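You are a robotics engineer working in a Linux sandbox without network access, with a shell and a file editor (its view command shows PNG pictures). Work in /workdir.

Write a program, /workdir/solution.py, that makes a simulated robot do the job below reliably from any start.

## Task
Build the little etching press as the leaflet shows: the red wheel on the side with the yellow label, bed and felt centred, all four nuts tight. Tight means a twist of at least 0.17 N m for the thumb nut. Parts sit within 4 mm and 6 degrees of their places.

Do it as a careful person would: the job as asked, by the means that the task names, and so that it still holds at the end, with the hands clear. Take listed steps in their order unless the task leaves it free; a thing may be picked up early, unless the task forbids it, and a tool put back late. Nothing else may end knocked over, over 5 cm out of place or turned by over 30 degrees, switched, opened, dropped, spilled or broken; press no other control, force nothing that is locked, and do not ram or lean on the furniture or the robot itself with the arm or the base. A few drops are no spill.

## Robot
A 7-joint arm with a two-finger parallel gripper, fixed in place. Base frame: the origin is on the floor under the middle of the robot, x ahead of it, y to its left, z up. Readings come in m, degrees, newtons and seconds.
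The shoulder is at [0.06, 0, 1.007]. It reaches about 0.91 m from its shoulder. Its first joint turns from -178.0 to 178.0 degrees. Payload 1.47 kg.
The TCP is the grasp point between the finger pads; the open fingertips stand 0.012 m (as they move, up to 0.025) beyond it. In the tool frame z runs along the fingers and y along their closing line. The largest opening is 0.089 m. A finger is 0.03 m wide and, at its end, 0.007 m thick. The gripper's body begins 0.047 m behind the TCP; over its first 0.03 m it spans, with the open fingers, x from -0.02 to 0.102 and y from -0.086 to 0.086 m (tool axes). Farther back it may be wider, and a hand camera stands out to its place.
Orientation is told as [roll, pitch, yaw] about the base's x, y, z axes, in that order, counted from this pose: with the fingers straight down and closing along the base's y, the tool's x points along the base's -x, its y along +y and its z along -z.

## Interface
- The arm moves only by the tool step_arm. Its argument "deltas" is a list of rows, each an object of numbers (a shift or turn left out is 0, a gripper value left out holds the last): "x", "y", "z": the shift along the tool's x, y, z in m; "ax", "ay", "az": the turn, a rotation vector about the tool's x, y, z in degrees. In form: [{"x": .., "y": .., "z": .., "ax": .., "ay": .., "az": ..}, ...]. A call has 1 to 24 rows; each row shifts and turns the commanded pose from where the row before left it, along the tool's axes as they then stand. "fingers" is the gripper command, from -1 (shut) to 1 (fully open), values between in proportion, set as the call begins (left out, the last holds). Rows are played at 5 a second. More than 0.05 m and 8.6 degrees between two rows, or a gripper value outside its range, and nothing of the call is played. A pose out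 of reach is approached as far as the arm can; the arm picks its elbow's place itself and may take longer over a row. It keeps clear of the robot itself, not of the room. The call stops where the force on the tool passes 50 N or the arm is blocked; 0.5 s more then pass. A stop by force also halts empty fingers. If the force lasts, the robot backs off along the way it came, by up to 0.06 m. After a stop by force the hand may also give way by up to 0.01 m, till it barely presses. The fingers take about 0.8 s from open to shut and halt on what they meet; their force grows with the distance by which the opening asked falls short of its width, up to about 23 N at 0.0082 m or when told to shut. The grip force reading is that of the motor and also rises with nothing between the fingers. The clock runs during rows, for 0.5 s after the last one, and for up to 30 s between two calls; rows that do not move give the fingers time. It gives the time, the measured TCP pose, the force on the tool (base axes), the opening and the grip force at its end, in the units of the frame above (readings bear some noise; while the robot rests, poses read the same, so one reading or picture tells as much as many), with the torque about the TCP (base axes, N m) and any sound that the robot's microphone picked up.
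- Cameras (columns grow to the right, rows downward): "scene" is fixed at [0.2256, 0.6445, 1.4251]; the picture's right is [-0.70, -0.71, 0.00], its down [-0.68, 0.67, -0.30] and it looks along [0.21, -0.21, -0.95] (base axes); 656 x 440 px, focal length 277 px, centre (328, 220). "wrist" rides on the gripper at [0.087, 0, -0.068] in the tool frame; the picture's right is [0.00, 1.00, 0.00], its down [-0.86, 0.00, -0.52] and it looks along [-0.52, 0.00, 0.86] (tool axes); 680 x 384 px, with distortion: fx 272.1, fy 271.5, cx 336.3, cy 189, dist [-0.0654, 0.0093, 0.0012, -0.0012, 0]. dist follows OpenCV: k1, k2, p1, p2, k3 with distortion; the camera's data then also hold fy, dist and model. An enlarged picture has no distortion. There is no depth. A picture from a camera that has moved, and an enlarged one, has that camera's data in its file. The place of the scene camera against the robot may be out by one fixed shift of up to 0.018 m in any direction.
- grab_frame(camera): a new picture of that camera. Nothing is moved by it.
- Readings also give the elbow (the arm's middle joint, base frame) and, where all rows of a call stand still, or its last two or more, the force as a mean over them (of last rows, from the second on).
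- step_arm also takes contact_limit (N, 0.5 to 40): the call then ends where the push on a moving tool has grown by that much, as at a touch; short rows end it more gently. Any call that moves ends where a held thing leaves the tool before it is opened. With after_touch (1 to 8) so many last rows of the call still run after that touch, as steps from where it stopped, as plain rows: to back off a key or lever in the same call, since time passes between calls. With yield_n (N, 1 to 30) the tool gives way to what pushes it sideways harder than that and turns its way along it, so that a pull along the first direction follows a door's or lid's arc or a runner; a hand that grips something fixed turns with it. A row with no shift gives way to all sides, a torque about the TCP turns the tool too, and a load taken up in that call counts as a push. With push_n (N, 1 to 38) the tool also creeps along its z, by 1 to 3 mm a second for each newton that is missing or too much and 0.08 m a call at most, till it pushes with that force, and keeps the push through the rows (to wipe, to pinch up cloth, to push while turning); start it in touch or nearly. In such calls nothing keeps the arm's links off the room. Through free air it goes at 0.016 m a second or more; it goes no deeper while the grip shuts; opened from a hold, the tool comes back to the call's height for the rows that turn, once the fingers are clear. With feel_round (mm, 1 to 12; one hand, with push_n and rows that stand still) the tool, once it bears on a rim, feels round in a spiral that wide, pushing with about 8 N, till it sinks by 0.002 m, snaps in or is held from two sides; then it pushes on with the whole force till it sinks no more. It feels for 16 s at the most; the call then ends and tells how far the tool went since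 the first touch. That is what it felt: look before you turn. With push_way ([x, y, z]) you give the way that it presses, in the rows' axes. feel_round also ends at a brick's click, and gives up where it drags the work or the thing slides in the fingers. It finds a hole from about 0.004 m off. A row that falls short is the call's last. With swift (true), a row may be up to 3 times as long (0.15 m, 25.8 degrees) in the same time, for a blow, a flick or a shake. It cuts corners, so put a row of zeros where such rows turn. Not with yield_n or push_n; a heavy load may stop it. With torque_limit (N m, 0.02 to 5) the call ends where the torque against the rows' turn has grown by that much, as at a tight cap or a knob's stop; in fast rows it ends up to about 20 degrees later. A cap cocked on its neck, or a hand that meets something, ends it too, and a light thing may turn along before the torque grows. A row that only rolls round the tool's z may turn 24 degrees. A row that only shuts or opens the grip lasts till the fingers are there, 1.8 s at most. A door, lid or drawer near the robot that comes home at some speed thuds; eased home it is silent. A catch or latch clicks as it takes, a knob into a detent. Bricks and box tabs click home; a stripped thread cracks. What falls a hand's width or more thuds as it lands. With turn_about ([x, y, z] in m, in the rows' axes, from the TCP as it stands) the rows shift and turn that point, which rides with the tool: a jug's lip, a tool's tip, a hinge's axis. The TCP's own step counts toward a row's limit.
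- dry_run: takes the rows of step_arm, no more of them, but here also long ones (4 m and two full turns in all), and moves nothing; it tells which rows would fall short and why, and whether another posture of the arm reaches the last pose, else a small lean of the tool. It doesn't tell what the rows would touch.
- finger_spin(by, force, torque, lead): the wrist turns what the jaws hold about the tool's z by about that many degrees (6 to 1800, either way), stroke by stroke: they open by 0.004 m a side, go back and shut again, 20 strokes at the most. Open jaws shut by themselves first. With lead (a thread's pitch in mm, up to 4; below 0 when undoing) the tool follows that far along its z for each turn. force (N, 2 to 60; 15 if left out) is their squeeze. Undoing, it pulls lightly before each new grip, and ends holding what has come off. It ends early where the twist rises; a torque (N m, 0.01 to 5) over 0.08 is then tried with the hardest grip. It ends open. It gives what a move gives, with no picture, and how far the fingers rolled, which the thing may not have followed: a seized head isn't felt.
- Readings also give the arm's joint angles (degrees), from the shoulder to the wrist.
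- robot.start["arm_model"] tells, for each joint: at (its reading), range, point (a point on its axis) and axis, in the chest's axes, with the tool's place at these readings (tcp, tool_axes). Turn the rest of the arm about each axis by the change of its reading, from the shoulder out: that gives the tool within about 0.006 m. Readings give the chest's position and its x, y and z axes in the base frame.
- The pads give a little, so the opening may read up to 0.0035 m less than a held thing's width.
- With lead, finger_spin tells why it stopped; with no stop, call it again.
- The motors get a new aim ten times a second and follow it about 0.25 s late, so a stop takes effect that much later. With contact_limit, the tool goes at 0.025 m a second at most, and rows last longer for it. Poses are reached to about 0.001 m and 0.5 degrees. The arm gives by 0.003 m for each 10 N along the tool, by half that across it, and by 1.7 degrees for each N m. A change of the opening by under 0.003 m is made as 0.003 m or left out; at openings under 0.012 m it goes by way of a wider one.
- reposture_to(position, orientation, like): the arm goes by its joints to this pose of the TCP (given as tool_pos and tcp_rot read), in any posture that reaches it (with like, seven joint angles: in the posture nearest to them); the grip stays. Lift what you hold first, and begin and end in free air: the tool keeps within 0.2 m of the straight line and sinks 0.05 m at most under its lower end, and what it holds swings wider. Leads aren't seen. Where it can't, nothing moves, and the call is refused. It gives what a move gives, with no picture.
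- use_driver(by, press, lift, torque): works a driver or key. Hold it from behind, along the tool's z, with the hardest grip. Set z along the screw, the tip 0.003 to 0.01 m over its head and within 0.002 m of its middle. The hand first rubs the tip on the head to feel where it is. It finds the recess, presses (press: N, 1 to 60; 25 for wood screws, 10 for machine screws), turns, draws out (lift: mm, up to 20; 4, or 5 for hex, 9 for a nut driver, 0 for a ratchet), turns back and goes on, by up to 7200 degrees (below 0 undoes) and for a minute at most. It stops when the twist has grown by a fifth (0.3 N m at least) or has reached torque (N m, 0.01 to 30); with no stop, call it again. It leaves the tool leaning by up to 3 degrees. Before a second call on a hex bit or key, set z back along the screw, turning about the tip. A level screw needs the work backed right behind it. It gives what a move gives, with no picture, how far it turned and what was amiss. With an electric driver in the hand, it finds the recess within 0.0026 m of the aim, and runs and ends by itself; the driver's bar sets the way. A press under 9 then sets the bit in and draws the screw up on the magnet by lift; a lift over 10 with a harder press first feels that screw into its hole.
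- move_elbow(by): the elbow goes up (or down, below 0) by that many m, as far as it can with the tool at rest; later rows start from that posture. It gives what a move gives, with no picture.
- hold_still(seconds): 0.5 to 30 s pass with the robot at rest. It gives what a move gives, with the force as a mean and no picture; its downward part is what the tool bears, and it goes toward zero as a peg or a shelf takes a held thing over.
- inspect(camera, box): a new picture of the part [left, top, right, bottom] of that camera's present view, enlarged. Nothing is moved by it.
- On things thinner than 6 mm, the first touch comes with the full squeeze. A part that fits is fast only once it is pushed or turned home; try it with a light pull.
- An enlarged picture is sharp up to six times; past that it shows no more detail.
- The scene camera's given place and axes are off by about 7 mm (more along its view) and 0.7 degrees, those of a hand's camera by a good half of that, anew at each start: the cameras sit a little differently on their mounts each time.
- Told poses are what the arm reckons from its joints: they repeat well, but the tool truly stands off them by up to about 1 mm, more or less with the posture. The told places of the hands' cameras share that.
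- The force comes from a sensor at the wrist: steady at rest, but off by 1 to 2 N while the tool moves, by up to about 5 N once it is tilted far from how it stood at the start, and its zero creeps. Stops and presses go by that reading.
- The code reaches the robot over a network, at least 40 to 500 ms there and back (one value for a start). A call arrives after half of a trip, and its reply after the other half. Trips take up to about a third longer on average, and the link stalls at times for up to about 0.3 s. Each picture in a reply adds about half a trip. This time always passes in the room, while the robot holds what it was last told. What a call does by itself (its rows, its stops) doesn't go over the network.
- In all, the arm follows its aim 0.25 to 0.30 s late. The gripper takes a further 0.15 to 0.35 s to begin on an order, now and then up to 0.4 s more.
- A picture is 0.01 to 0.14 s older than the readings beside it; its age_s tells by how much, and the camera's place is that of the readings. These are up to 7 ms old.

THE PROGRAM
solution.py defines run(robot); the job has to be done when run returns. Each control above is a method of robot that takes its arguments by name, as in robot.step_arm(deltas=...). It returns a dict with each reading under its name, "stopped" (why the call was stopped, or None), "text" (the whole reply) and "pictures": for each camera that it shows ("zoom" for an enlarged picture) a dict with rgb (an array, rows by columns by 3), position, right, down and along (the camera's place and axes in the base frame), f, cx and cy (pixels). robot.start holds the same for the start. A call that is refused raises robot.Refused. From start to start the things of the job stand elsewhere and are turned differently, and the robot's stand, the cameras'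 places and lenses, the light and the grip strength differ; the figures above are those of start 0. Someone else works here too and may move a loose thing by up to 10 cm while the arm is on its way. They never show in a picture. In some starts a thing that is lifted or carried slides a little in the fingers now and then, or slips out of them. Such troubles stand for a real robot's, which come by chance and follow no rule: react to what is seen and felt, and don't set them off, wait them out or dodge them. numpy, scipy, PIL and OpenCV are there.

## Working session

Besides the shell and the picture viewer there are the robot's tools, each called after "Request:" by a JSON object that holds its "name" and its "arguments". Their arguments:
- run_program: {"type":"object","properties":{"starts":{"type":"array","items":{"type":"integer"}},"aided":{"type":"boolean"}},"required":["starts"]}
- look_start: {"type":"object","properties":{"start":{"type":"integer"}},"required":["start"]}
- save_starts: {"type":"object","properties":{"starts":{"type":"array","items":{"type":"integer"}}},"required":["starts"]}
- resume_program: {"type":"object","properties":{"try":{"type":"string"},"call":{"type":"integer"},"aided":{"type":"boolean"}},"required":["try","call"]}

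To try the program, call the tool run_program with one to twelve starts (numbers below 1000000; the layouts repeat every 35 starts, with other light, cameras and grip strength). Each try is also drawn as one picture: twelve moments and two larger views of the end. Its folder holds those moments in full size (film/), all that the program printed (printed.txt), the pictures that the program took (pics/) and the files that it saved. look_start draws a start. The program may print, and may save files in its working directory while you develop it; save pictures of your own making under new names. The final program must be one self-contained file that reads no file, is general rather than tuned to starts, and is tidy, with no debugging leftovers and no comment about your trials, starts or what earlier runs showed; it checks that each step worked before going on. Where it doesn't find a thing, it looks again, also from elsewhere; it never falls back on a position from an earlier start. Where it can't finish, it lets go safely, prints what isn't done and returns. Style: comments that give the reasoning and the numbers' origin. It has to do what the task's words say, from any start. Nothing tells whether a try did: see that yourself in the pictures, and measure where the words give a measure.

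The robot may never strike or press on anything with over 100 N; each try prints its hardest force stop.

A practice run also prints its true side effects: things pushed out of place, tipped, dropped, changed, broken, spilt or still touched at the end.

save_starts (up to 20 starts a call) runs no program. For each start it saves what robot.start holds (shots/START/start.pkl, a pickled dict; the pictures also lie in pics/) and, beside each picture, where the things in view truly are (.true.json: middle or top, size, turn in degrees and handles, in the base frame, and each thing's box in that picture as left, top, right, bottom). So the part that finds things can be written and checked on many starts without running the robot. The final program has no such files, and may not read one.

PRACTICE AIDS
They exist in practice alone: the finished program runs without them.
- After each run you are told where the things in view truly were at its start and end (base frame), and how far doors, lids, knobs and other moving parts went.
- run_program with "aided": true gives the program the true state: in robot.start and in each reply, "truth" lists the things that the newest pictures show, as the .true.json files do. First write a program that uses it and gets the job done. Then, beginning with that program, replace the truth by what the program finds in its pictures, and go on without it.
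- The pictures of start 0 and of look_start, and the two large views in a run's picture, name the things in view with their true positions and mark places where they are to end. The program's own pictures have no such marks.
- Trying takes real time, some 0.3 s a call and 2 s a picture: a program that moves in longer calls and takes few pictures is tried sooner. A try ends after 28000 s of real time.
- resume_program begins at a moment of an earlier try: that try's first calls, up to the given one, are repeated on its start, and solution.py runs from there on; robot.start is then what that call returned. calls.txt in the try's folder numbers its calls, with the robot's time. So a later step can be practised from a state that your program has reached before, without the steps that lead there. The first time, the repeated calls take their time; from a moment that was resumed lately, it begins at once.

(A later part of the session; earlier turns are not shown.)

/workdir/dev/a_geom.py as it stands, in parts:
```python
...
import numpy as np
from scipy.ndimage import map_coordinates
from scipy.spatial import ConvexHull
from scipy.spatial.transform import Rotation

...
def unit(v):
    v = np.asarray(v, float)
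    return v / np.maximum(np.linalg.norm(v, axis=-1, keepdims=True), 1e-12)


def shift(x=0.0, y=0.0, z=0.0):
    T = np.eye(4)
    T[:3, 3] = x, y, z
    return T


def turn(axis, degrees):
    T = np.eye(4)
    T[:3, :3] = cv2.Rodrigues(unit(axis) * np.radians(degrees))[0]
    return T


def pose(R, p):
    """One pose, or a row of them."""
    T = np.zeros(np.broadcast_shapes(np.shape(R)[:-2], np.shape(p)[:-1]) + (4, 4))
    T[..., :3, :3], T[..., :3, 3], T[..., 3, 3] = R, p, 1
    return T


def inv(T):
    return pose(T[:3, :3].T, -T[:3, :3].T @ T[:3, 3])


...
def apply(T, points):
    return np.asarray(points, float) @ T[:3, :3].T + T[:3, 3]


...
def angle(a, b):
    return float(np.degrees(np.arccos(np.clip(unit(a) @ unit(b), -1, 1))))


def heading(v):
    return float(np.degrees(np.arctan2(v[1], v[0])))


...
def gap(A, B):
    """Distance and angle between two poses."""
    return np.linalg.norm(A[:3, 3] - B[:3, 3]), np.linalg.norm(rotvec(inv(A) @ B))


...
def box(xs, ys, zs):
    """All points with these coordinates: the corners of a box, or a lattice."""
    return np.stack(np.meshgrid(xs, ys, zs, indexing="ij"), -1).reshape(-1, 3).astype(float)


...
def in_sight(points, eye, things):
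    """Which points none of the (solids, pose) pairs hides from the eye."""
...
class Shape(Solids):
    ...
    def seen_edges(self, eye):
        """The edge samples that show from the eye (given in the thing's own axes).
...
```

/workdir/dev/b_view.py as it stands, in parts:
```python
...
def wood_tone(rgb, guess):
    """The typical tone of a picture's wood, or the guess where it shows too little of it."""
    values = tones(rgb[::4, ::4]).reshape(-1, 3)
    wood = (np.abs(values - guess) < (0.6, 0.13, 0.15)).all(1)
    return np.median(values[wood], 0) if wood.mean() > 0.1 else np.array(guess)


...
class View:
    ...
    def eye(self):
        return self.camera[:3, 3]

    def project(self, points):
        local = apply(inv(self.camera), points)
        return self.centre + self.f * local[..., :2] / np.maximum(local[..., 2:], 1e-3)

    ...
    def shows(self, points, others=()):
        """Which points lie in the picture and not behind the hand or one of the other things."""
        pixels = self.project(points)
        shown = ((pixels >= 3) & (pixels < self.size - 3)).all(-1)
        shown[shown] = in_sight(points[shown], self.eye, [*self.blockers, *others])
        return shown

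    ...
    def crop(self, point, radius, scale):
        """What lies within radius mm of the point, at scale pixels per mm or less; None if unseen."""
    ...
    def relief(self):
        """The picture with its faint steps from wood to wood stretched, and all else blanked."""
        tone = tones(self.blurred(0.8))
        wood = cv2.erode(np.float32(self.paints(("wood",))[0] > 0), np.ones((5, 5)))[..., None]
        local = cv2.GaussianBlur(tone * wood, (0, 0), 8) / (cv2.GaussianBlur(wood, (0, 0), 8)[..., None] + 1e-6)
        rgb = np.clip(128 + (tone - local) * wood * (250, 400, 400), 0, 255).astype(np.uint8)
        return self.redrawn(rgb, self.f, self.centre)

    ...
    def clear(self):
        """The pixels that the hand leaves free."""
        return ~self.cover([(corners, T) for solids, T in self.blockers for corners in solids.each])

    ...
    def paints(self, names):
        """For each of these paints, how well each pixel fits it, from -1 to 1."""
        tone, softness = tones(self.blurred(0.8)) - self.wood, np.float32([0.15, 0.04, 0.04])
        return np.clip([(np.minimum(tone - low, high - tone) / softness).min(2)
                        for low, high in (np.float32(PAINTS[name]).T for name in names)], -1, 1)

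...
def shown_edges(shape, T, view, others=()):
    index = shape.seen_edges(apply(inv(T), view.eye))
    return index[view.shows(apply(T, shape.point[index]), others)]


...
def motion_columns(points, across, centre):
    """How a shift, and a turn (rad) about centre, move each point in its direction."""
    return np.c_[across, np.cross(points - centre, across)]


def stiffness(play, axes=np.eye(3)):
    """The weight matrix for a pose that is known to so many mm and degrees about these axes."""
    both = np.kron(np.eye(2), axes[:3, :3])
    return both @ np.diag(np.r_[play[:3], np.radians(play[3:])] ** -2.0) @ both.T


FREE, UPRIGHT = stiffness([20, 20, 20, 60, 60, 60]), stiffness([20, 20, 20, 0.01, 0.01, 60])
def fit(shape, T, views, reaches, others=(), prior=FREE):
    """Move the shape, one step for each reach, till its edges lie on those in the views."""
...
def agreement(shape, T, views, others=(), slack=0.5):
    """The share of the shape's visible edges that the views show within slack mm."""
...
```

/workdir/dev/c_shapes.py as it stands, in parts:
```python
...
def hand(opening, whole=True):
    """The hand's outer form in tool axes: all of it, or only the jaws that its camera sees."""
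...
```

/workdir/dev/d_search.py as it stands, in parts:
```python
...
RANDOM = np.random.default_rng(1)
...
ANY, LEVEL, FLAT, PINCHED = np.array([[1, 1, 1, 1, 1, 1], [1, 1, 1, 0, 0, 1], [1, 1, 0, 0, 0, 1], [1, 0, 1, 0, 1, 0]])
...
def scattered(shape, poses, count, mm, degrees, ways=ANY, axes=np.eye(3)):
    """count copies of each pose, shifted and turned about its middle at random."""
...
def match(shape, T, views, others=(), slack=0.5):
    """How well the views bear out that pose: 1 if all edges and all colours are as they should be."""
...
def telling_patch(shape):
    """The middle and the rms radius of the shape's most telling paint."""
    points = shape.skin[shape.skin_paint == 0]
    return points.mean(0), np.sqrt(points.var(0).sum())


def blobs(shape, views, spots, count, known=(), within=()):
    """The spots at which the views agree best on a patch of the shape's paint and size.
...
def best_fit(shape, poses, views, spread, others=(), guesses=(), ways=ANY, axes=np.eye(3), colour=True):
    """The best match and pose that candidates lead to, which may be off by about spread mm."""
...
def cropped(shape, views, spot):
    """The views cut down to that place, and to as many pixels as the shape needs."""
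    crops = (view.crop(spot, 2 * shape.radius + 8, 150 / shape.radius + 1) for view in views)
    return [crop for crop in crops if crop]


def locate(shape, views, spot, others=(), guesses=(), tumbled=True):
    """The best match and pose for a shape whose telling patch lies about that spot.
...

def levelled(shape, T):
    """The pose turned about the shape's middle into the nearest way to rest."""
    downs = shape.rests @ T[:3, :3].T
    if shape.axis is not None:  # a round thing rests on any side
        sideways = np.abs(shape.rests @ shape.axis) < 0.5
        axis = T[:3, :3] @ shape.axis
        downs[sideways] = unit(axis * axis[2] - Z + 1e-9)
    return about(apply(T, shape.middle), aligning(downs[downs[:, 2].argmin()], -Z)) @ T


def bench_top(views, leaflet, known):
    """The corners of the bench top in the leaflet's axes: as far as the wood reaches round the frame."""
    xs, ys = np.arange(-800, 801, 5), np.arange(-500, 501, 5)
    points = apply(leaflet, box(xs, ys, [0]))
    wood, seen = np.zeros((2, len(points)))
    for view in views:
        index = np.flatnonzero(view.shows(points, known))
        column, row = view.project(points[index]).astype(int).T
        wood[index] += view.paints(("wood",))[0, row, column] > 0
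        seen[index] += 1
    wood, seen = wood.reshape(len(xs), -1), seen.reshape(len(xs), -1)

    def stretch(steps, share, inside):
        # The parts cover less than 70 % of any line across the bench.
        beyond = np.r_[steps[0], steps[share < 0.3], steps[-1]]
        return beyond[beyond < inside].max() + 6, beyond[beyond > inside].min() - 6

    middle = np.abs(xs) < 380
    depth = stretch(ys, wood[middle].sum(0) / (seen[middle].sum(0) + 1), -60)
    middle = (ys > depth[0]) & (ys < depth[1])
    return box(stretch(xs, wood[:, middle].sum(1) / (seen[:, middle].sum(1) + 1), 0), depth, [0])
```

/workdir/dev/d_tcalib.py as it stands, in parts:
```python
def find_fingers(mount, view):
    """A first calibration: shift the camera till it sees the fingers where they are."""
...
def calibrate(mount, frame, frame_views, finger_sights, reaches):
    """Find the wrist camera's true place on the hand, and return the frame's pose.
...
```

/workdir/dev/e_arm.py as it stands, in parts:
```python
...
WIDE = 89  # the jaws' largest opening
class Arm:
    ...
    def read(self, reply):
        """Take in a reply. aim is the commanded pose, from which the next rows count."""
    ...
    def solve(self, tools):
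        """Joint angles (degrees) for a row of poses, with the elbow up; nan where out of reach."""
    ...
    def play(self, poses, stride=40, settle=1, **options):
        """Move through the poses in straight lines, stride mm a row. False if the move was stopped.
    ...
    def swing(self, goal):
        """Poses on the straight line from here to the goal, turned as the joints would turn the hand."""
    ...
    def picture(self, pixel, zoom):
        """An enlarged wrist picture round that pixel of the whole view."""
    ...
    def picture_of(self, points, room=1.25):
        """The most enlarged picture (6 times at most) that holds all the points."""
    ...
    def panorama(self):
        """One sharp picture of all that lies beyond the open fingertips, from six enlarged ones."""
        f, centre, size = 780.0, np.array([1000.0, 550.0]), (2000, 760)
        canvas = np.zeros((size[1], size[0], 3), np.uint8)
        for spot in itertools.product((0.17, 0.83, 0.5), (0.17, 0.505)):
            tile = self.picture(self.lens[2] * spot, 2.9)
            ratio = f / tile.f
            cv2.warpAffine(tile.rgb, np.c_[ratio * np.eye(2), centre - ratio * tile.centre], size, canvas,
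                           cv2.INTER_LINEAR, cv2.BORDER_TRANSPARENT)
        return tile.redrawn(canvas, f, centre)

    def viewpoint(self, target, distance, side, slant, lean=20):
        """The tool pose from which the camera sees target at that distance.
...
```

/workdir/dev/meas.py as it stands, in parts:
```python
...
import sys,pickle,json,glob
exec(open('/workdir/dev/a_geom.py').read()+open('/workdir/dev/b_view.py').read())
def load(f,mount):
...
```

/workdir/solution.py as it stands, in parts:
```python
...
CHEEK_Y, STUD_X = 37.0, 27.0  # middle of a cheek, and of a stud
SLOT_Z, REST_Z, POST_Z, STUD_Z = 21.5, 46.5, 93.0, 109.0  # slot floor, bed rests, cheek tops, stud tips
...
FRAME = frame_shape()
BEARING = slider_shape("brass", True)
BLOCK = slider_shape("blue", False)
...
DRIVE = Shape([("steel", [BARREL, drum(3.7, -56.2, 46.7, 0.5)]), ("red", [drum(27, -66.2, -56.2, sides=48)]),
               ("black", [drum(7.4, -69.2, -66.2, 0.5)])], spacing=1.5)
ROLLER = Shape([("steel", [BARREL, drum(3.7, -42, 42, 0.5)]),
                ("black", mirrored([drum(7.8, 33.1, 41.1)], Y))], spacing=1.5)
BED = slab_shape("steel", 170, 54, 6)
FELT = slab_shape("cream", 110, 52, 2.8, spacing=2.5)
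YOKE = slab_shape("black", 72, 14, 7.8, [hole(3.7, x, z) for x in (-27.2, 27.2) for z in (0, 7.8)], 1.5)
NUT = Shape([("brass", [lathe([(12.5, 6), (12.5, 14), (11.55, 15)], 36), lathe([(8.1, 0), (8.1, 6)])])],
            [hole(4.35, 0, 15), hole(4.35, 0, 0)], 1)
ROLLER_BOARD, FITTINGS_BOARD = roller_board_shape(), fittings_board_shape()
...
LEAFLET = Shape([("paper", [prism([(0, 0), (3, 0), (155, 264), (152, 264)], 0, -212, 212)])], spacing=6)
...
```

View /workdir/m.png

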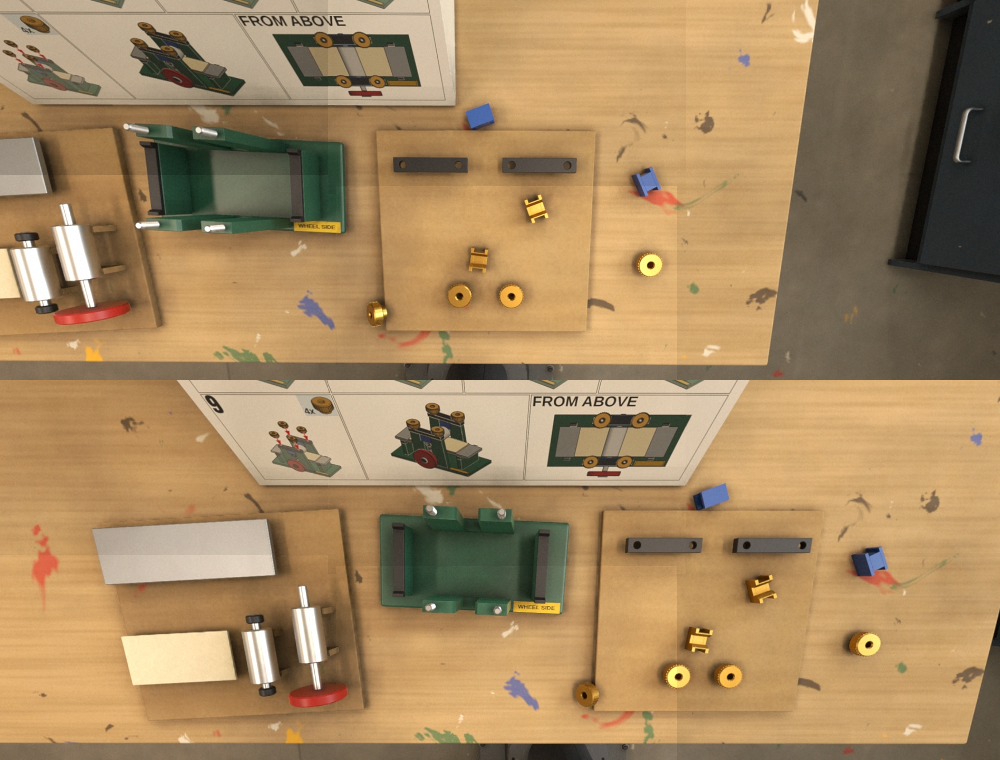

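```bash
cd /workdir && grep -n -i -E 'roll|twist|stopped' runs/010_start0/log.txt | sed -n '/nut/,$p' | head -0; sed -n '/===== 10nut/,/===== 11nut/p' runs/010_start0/log.txt | grep -v -E '^(joint|elbow|chest|tcp_rot|force|moment|grip_w|finger_f|truth)' | cut -c1-300 | tail -24
python3 - <<'E'
def sub(f,a,b,n=1):
    s=open(f).read(); assert s.count(a)>=1,(f,a); open(f,'w').write(s.replace(a,b))
sub('/workdir/dev/e_arm.py','''        canvas = np.zeros((size[1], size[0], 3), np.uint8)
        for spot in itertools.product((0.17, 0.83, 0.5), (0.17, 0.505)):
            tile = self.picture(self.lens[2] * spot, 2.9)
            ratio = f / tile.f
            cv2.warpAffine(tile.rgb, np.c_[ratio * np.eye(2), centre - ratio * tile.centre], size, canvas,
                           cv2.INTER_LINEAR, cv2.BORDER_TRANSPARENT)
''','''        canvas, done = np.zeros((size[1], size[0], 3), np.uint8), np.zeros(size[::-1], bool)
        for spot in itertools.product((0.5, 0.17, 0.83), (0.505, 0.17)):
            tile = self.picture(self.lens[2] * spot, 2.9)
            warp = np.c_[f / tile.f * np.eye(2), centre - f / tile.f * tile.centre]
            rgb = cv2.warpAffine(tile.rgb, warp, size, borderMode=cv2.BORDER_REPLICATE)
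            covered = cv2.warpAffine(np.ones_like(tile.rgb[..., 0]), warp, size) > 0
            # Each tile has its own exposure; the overlap tells by how much it differs.
            gain = (canvas[covered & done].sum() + 1) / (rgb[covered & done].sum() + 1)
            canvas[covered & ~done] = np.clip(gain * rgb[covered & ~done], 0, 255)
            done |= covered
''')
sub('/workdir/dev/a_geom.py','from scipy.spatial import ConvexHull\n','from scipy.spatial import ConvexHull, KDTree\n')
sub('/workdir/dev/d_search.py','''def levelled(shape, T):''','''def information(shape, T, eye, others):
    """How much the edges that show from the eye would tell of the shape's pose."""
    index = shape.seen_edges(apply(inv(T), eye))
    points = apply(T, shape.point[index])
    across = np.cross(shape.along[index] @ T[:3, :3].T, unit(points - eye))
    J = motion_columns(points, across, apply(T, shape.middle))[in_sight(points, eye, others)]
    return J.T @ J


def levelled(shape, T):''')
E
cat > dev/f_world.py <<'E'


# ---------------------------------------------------------------------------
# What is known of the bench, and moving clear of it
# ---------------------------------------------------------------------------
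class Mishap(Exception):
    """Something near spot is not as it was thought to be: look again before going on."""

    def __init__(self, what, spot=None):
        super().__init__(what)
        self.spot = spot


class Seat:
    """A part's place in the frame's axes. It may be let go up to drop mm above it."""

    def __init__(self, shape, x, y, z, drop):
        self.shape, self.pose, self.drop = shape, shift(x, y, z), drop


# The leaflet's steps in their order. Each height is the sum of the parts below.
# The lips beside the bed keep the fingers from going all the way down with it.
# The nuts go on crosswise, so that each yoke bar is soon held.
SEATS = [
    *(Seat(BEARING, 0, y, SLOT_Z, 6) for y in (CHEEK_Y, -CHEEK_Y)),
    Seat(DRIVE, 0, 0, 33.5, 2),
    Seat(BED, 0, 0, REST_Z, 6),
    Seat(FELT, 0, 0, 52.5, 6),
    Seat(ROLLER, 0, 0, 68.5, 2),
    *(Seat(BLOCK, 0, y, 76.5, 4) for y in (CHEEK_Y, -CHEEK_Y)),
    *(Seat(YOKE, 0, y, POST_Z, 4) for y in (CHEEK_Y, -CHEEK_Y)),
    *(Seat(NUT, i * STUD_X, j * CHEEK_Y, 101, 0) for i, j in ((1, 1), (-1, -1), (1, -1), (-1, 1))),
]

# Where the boards' risers and cradles take the larger parts.
HOMES = {BED: (ROLLER_BOARD, [(-30, 69.5, RISER_Z)]), FELT: (ROLLER_BOARD, [(-60, -35, RISER_Z)]),
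         ROLLER: (ROLLER_BOARD, [(32, -35, 30)]), DRIVE: (ROLLER_BOARD, [(88, -15, 38)]),
         YOKE: (FITTINGS_BOARD, [(-53, 70, RISER_Z), (53, 70, RISER_Z)])}


class Thing:
    """A shape at a pose; it unpacks as that pair."""

    def __init__(self, shape, T, score=0.0):
        self.shape, self.pose, self.score = shape, T, score
        self.seat = None  # the seat that it has been seen in
        self.tight = False
        self.tries = 0

    def __iter__(self):
        return iter((self.shape, self.pose))

    @property
    def middle(self):
        return apply(self.pose, self.shape.middle)

    def offset(self, goal):
        """By how many mm and degrees it is off that pose, as far as its symmetry lets one tell."""
        shape, local = self.shape, inv(goal) @ self.pose
        degrees = min(gap(local, S)[1] if shape.axis is None else angle((local @ S)[:3, :3] @ shape.axis, shape.axis)
                      for S in shape.twins)
        return np.linalg.norm(apply(local, shape.middle) - shape.middle), degrees


def clearance(body, T, things, reach):
    """The distance from the body at T to the nearest of the things, up to reach."""
    least = reach
    for shape, U in things:
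        local = inv(T) @ U
        if body.distance(apply(local, [shape.middle]), shape.radius + reach)[0] < shape.radius + reach - 0.1:
            least = min(least, body.distance(apply(local, shape.cloud), reach).min(),
                        shape.distance(apply(inv(local), body.corners), reach).min())
    return least


class World:
    """The things found so far."""

    def __init__(self):
        self.bench = 750.0  # a usual table height, till the frame has been measured
        self.top = None  # the bench top's corners in the leaflet's axes
        self.fixtures = {}  # the frame, the leaflet and the boards, by shape
        self.parts = []
        self.load = None  # the part in the jaws, with its pose in tool axes

    @property
    def frame(self):
        return self.fixtures[FRAME].pose

    def things(self, but=None):
        return [thing for thing in (*self.fixtures.values(), *self.parts) if thing is not but]

    def loose(self, but=None):
        return [part for part in self.parts if not part.seat and part is not but]

    def missing(self, shape):
        known = [part for part in (*self.parts, self.load) if part and part.shape is shape]
        return sum(seat.shape is shape for seat in SEATS) - len(known)

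    def move_frame(self, T):
        change = T @ inv(self.frame)
        for thing in [self.fixtures[FRAME]] + [part for part in self.parts if part.seat]:
            thing.pose = change @ thing.pose

    def room(self, body, T, reach, but=None):
        """How far the body at T is from the bench and from all things on it, up to reach."""
        return min(apply(T, body.corners)[:, 2].min() - self.bench, clearance(body, T, self.things(but), reach))

    def over(self, shape, T, but):
        """A loose part that keeps the shape from going straight up from T or down to it, if any."""
        points = np.vstack([apply(shift(z=rise) @ T, shape.cloud) for rise in (5, 12, 25, 45, 70)])
        for other in self.loose(but):
            if other.shape.distance(apply(inv(other.pose), points)).min() < -1.5:
                return other
        return None


class Pilot:
    """Moves the hand, and what it holds, clear of all known things."""

    def __init__(self, arm, world):
        self.arm, self.world = arm, world

    def bodies(self, tool, opening=None):
        load = self.world.load
        return [(hand(opening or round(self.arm.opening)), tool)] + ([(load.shape, tool @ load.pose)] if load else [])

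    def room(self, tool, reach, opening=None):
        return min(self.world.room(body, T, reach) for body, T in self.bodies(tool, opening))

    def lifted(self, tool, height):
        """The pose raised, if need be, till nothing of the hand is under that height above the bench."""
        lowest = min(apply(T, body.corners)[:, 2].min() for body, T in self.bodies(tool))
        return shift(z=max(0, self.world.bench + height - lowest)) @ tool

    def hover(self, tool, margin, opening=None):
        """The lowest pose straight over that one which can be reached from above with margin to spare."""
        rise = self.lifted(tool, STUD_Z + 10 + margin)[2, 3] - tool[2, 3]
        while rise > 0:
            spare = self.room(shift(z=rise) @ tool, margin + 20, opening) - margin
            if spare < 1:
                break
            rise = max(0, rise - spare)
        return shift(z=rise) @ tool

    def cruising(self, tool):
        """The pose raised to a height at which the hand may travel.

        The empty hand stays above the frame's height, in case something has been
        moved. A load is carried low, so that it does not go far if it slips.
        Till the leaflet is found, the hand stays above that too.
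        """
        tool = self.lifted(tool, 300 if LEAFLET not in self.world.fixtures else 65 if self.world.load else 120)
        while (room := self.room(tool, 18)) < 17:
            tool = shift(z=max(17 - room, 6)) @ tool
        return tool

    def travel(self, goal):
        """Go up, across and down to the goal."""
        arm = self.arm
        path = arm.swing(goal)
        heights = maximum_filter1d([self.cruising(T)[2, 3] for T in path], 3)
        path[:, 2, 3] = np.minimum(np.maximum.accumulate(heights), np.maximum.accumulate(heights[::-1])[::-1])
        # What has been raised out of reach is drawn in toward the shoulder.
        for _ in range(10):
            far = np.isnan(arm.solve(path)[:, 0])
            path[far, :2, 3] += 8 * unit(arm.shoulder[:2] - path[far, :2, 3])
        # A pose given twice makes a row of rest, which keeps the arm from cutting that corner.
        self.go([path[0], *path, path[-1], goal], 20 if self.world.load else 40)

    def go(self, poses, stride):
        """Move through free air, and make sure that the hand has got there."""
        arm = self.arm
        for _ in range(3):
            if not arm.play(poses, stride):
                raise Mishap(f"a move was stopped ({arm.stopped})", arm.tool[:3, 3])
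            distance, degrees = gap(arm.tool, poses[-1])
            if distance < 1.2 and degrees < 0.7:
                return
            arm.aim, poses, stride = arm.tool, poses[-1:], 10
        if distance > 4 or degrees > 3:
            raise Mishap("the arm fell short of a pose", arm.tool[:3, 3])

    def withdraw(self):
        """Draw the open jaws back along themselves, rise till there is room, and open them wide."""
        arm = self.arm
        if self.room(arm.tool, 12, WIDE) < 12:
            arm.play([arm.aim @ shift(z=-25)], stride=4, settle=0, contact_limit=10)
            arm.play([self.hover(arm.aim, 12, WIDE)], stride=5, settle=0, contact_limit=10)
        if arm.opening < WIDE - 3:
            arm.fingers(WIDE)
E
sed -i 's/from scipy.ndimage import map_coordinates/from scipy.ndimage import map_coordinates, maximum_filter1d/' dev/a_geom.py
cat > dev/g_scout.py <<'E'


# ---------------------------------------------------------------------------
# Finding things
# ---------------------------------------------------------------------------
# A shape at its true pose matches by 0.4 to 0.8, a paint spot or another part by less than 0.3.
FOUND = 0.33
# Large parts come first, since a small one of the same paint also fits a corner of them.
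SEARCH_ORDER = (DRIVE,), (BED,), (FELT,), (ROLLER,), (YOKE,), (BLOCK,), (BEARING, NUT)
FRAME_BOX = box((-95, 95), (-46, 46), (0, STUD_Z))


class Scout:
    """Takes the wrist camera round, and keeps the world up to date."""

    def __init__(self, pilot):
        self.pilot, self.arm, self.world = pilot, pilot.arm, pilot.world
        self.refuted = []  # finds that a close look did not bear out

    def azimuth(self, point):
        return heading(point - self.arm.shoulder)

    def seen(self, view):
        """The view, with what the jaws hold marked as standing in its way."""
        view.blockers += self.pilot.bodies(view.tool)[1:]
        return view

    def usable(self, tools):
        """The strain of each of these viewpoints; inf where the hand would come near something."""
        tools = np.array(tools)
        strain = np.maximum(self.arm.strain(tools), self.arm.strain(shift(z=40) @ tools))
        return np.array([s if s < 1 and self.pilot.room(T, 25) > 24 else np.inf for s, T in zip(strain, tools)])

    def go_to_first(self, tools):
        """Go to the first of these viewpoints that is easy to reach, or else to the easiest."""
        self.pilot.travel(tools[np.maximum(self.usable(tools), 0.7).argmin()])

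    def survey(self):
        """Find everything, beginning with no knowledge of the bench."""
        self.world.__init__()
        self.pilot.withdraw()
        self.find_leaflet(self.find_frame())
        views = self.bench_views()
        self.world.top = bench_top(views, self.world.fixtures[LEAFLET].pose, self.world.things())
        self.discover(views)
        self.find_boards(views)

    def find_frame(self):
        """Look round from above for the green frame, then calibrate on it. Returns the wide views."""
        arm, world = self.arm, self.world
        centre, first = np.r_[arm.shoulder[:2], world.bench], self.azimuth(arm.tool[:3, 3])
        spots = box(*[np.arange(-850, 851, 12)] * 2, np.arange(-15, 86, 25))
        spots = centre + spots[np.abs(np.hypot(*spots.T[:2]) - 550) < 300]
        for offset in (0, 45, -45, 90, -90, 135, -135):
            views = []
            for side in np.clip(first + offset, -140, 140) + np.array([-12, 12]):
                self.pilot.travel(arm.viewpoint(centre + apply(turn(Z, side), 540 * X), 500, side, 0))
                arm.wood = wood_tone(arm.picture(arm.lens[1], 1).rgb, arm.wood)
                views.append(arm.picture(arm.lens[1], 1))
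            finds = [locate(FRAME, views, spot, tumbled=False) for spot in blobs(FRAME, views, spots, 3)]
            score, T = max(finds, key=lambda find: find[0], default=(0, None))
            if score > 0.27 and self.measure_frame(T, views):
                return views
        raise Mishap("the press frame was not found")

    def measure_frame(self, T, wide):
        """Look at the frame from three sides; calibrate the camera, and see which side has the label."""
        arm, middle, views, fingers = self.arm, apply(T, FRAME.middle), [], []
        for side, slant in ((100, 35), (0, 20), (-100, 35)):
            self.go_to_first([arm.viewpoint(middle, 420, self.azimuth(middle) + share * side, share * slant, 25)
                              for share in (1, 0.8, 0.6, 0.4)])
            views.append(arm.picture_of(apply(T, FRAME_BOX), 1.2))
            wide.append(arm.picture(arm.lens[1], 1))
            fingers.append(arm.picture(arm.lens[2] * (0.5, 0.78), 1.9))
        arm.mount[:] = np.eye(4)
        # The dark fingers show best against the brightest ground.
        sight = find_fingers(arm.mount, max(fingers, key=lambda view: np.percentile(view.rgb[view.clear()], 25)))
        poses = scattered(FRAME, T[None], 2000, 10, 4, LEVEL)
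        _, T = best_fit(FRAME, poses, [view.crop(middle, 150, 0.7) for view in views], 4, guesses=[T], ways=LEVEL)
        T = calibrate(arm.mount, T, views, [sight], (5, 4, 3, 3, 2, 2, 1.5, 1.5, 1, 1, 1))
        T = max((T, T @ turn(Z, 180)), key=lambda T: label_seen(T, views))
        score = match(FRAME, T, views)
        if score < FOUND or label_seen(T, views) < 0.2:
            return False
        self.world.fixtures[FRAME], self.world.bench = Thing(FRAME, T, score), T[2, 3]
        return True

    def find_leaflet(self, views):
        """The leaflet stands near the frame, and faces the robot more or less."""
        foot, steps = self.world.frame[:3, 3], np.arange(-240, 241, 16)
        poses = np.vstack([pose(turn(Z, self.azimuth(foot) - 90 + a)[:3, :3], foot + box(steps, steps, [0]))
                           for a in range(-60, 61, 5)])
        crops = [crop for view in views if (crop := view.crop(foot, 900, 0.5))]
        score, T = best_fit(LEAFLET, poses, crops, 10, self.world.things(), ways=FLAT)
        if score < FOUND:
            raise Mishap("the leaflet was not found")
        self.world.fixtures[LEAFLET] = Thing(LEAFLET, T, score)

    def bench_views(self):
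        """Panoramas from a zigzag along the bench, so that each thing is seen with parallax both ways."""
        leaflet, views = self.world.fixtures[LEAFLET].pose, []
        stations = [(apply(leaflet, (x, -110, 0)), slant) for x, slant in ((-290, 22), (-95, -5), (95, 22), (290, -5))]
        if np.linalg.norm(stations[0][0] - self.arm.tool[:3, 3]) > np.linalg.norm(stations[-1][0] - self.arm.tool[:3, 3]):
            stations.reverse()
        for target, slant in stations:
            self.go_to_first([self.arm.viewpoint(target, 420, heading(leaflet[:3, 1]), s)
                              for s in sorted(range(-20, 41, 3), key=lambda s: abs(s - slant))])
            views.append(self.seen(self.arm.panorama()))
        return views

    def views_round(self, spot, distance=290):
        """Panoramas of that spot on the bench from three sides."""
        target = np.r_[spot[:2], self.world.bench + 20]
        sides = self.azimuth(target) + RANDOM.uniform(-20, 20) + np.array([-90, 0, 90])
        views = []
        for side in sides:
            self.go_to_first([self.arm.viewpoint(target, distance + more, side + turned, slant)
                              for more in (0, 100) for turned in (0, 30, -30) for slant in (20, 8, -8)])
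            views.append(self.seen(self.arm.panorama()))
        return views

    def find_boards(self, views):
        """The boards lie square to the leaflet, each under most of its parts."""
        world, leaflet, steps = self.world, self.world.fixtures[LEAFLET].pose, np.arange(-130, 131, 8)
        reliefs = [crop.relief() for view in views if (crop := view.crop(world.frame[:3, 3], 900, 1))]
        large = (DRIVE, ROLLER, BED, FELT)
        for board in (ROLLER_BOARD, FITTINGS_BOARD):
            middles = [part.middle for part in world.parts if (part.shape in large) == (board is ROLLER_BOARD)]
            if not middles:
                raise Mishap(f"no part of the {board.name} was found")
            spots = np.r_[np.median(middles, 0)[:2], world.bench] + box(steps, steps, [0])
            poses = np.vstack([pose((turn(Z, a) @ leaflet)[:3, :3], spots) for a in (-4, 0, 4)])
            score, T = best_fit(board, poses, reliefs, 4, world.things(), ways=FLAT, colour=False)
            world.fixtures[board] = Thing(board, T, score)

    def discover(self, views):
        """Search the views for the parts that are missing."""
        world, leaflet = self.world, self.world.fixtures[LEAFLET].pose
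        (left, near, _), (right, far, _) = world.top.min(0), world.top.max(0)
        spots = np.vstack([apply(leaflet, box(np.arange(left, right, 4), np.arange(near, far, 4), (8, 16, 24, 34, 50))),
                           apply(world.frame, box(np.arange(-96, 97, 4), np.arange(-48, 49, 4), range(62, 125, 10)))])
        within = [(world.top, leaflet), (FRAME_BOX * 1.2, world.frame)]
        for shapes in SEARCH_ORDER:
            tried = []
            while wanted := [shape for shape in shapes if world.missing(shape) > 0]:
                count = sum(map(world.missing, wanted)) + 2
                seeds = [seed for seed in blobs(wanted[0], views, spots, count + len(tried), world.things(), within)
                         if all(np.linalg.norm(seed - old) > 6 for old in tried)][:count]
                finds = []
                for seed in seeds:
                    for shape in wanted:
                        score, T = locate(shape, views, seed, world.things())
                        finds.append(Thing(shape, T, score))
                tried += seeds
                before = len(world.parts)
                for find in sorted(finds, key=lambda find: -find.score):
                    if find.score > FOUND and world.missing(find.shape) > 0 and self.plausible(find):
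                        world.parts.append(find)
                if len(world.parts) == before and len(tried) >= 2 * count or not seeds:
                    break

    def plausible(self, find):
        """A new find lies on the bench, is no known thing over again, and has not been refuted."""
        points = apply(find.pose, find.shape.cloud)
        shared = [(other.shape.distance(apply(inv(other.pose), points), 2) < 1.5).mean() for other in self.world.parts]
        twice = any(np.linalg.norm(other.middle - find.middle) < 0.8 * min(other.shape.radius, find.shape.radius)
                    for other in self.world.parts + self.refuted if other.shape.paints == find.shape.paints)
        return points[:, 2].min() > self.world.bench - 8 and max(shared, default=0) < 0.6 and not twice

    def update(self, views):
        """Bring the frame and the loose parts up to date from new panoramas."""
        world = self.world
        if not self.follow_frame(views):
            self.refind_frame(views)
        for part in world.loose():
            crops, others = cropped(part.shape, views, part.middle), world.things(part)
            if any(view.shows(apply(part.pose, part.shape.cloud), others).mean() > 0.5 for view in crops):
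                T = fit(part.shape, part.pose, crops, (2, 1.5, 1, 1), others)
                if match(part.shape, T, crops, others) < 0.8 * FOUND:
                    world.parts.remove(part)
        self.discover(views)

    def follow_frame(self, views):
        """Follow a small shift of the frame. False if the views show that it is not where it was."""
        world = self.world
        others = world.things(world.fixtures[FRAME])
        if sum(len(shown_edges(FRAME, world.frame, view, others)) for view in views) < 200:
            return True
        T = fit(FRAME, world.frame, views, (3, 2, 1.5, 1, 0.7, 0.7), others, stiffness([3, 3, 0.05, 0.01, 0.01, 2]))
        if agreement(FRAME, T, views, others) < 0.25:
            return False
        world.move_frame(T)
        return True

    def refind_frame(self, views):
        """Search for the frame up to 12 cm from where it was."""
        world = self.world
        poses = scattered(FRAME, world.frame[None], 20000, 70, 30, FLAT)
        crops = [crop for view in views if (crop := view.crop(world.frame[:3, 3], 220, 1.5))]
        score, T = best_fit(FRAME, poses, crops, 4, guesses=[world.frame], ways=FLAT)
        if score > 0.2:
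            world.move_frame(max((T, T @ turn(Z, 180)), key=lambda T: label_seen(T, crops)))

    def best_viewpoints(self, part):
        """The two viewpoints that together tell most of the part's pose, the nearer one first."""
        arm, shape = self.arm, part.shape
        for distance in 160 + 1.3 * shape.radius + np.array([0, 80, 160]):
            tools = np.array([arm.viewpoint(part.middle, distance, side, slant)
                              for side in np.arange(0, 360, 24) + RANDOM.uniform(0, 24) for slant in (8, 25, 42)])
            strain = self.usable(tools)
            tools, strain = tools[strain < 1], strain[strain < 1]
            if len(tools) >= 8:
                break
        if len(tools) < 2:
            raise Mishap(f"the {shape.name} lies out of reach", part.middle)
        others = self.world.things(part)
        H = np.array([information(shape, part.pose, (T @ arm.camera)[:3, 3], others) for T in tools])
        # A quarter turn of the wrist is thought worth half as much knowledge of one coordinate.
        rolls = arm.solve(tools)[:, 6]
        effort = np.abs(rolls[:, None] - arm.joints[6]) + np.abs(rolls[:, None] - rolls)
        merit = np.linalg.slogdet(H[:, None] + H + 100 * FREE)[1] - effort / 200 - 2 * (strain[:, None] ** 2 + strain ** 2)
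        np.fill_diagonal(merit, -np.inf)
        return tools[list(np.unravel_index(merit.argmax(), merit.shape))]

    def examine(self, part):
        """Measure the part's pose from close by; where the frame is near, follow that as well."""
        arm, world, shape = self.arm, self.world, part.shape
        close, wide = [], []
        for tool in self.best_viewpoints(part):
            self.pilot.travel(tool)
            close.append(arm.picture_of(apply(part.pose, box(*zip(shape.low - 10, shape.high + 10))), 1.1))
            if (np.abs(apply(inv(world.frame), part.middle)[:2]) < (95, 50)).all():
                wide.append(arm.picture_of(apply(world.frame, FRAME_BOX), 1))
        if not self.follow_frame(wide):
            raise Mishap("the frame has moved", world.frame[:3, 3])
        others = world.things(part)
        score, T = locate(shape, close, apply(part.pose, telling_patch(shape)[0]), others, [part.pose])
        if score < 0.8 * FOUND:
            world.parts.remove(part)
            self.refuted.append(part)
            raise Mishap(f"the {shape.name} is not where it was", part.middle)
        part.pose, part.score = T, score
E
python3 - <<'E'
def sub(f,a,b,n=1):
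    s=open(f).read(); assert s.count(a)>=1,(f,a); open(f,'w').write(s.replace(a,b))
sub('/workdir/dev/d_search.py','''def bench_top(''','''def label_seen(T, views):
    """The share of the label's place that is yellow in the views, if the frame has that pose."""
    points, yellow = apply(T, FRAME.skin[FRAME.skin_paint == FRAME.paints.index("yellow")]), [0]
    for view in views:
        column, row = view.project(points[view.shows(points, [(FRAME, T)])]).round().astype(int).T
        yellow += list(view.paints(("yellow",))[0, row, column] > 0)
    return np.mean(yellow)


def bench_top(''')
E
```

```text
rest t 484.3 stop None F [-0.2 -0.2  0. ] M [0.03, 0.0, 0.0] w 24.8 22.8 None
[ 27.59  37.18 106.93]
t: 546.8
tool_pos: [0.3193, 0.5047, 0.8752]
mean force: [0.0, -0.15, -0.12]
fingers rolled: 970.0
strokes: 6
[ 27.57  38.04 104.25] {'mean force': [0.0, -0.15, -0.12], 'fingers rolled': 970.0, 'strokes': 6}
t: 608.0
tool_pos: [0.319, 0.5045, 0.8729]
mean force: [0.04, -0.34, 0.16]
fingers rolled: 880.0
strokes: 6
[ 27.35  37.81 101.93] {'mean force': [0.04, -0.34, 0.16], 'fingers rolled': 880.0, 'strokes': 6}
t: 677.3
tool_pos: [0.3167, 0.5057, 0.8723]
mean force: [-0.04, -0.37, 0.17]
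fingers rolled: 423.0
strokes: 8
stopped: the twist at the wrist rose to the torque asked for
[ 31.    39.02 101.36] {'mean force': [-0.04, -0.37, 0.17], 'fingers rolled': 423.0, 'strokes': 8}
open t 678.9 stop None F [ 0.  -0.4  0.2] M [0.06, 0.01, -0.02] w 30.8 0.0 None
up t 680.8 stop None F [ 0.1 -0.5  0.2] M [0.07, 0.02, -0.02] w 30.8 0.0 None
===== 11nut
```

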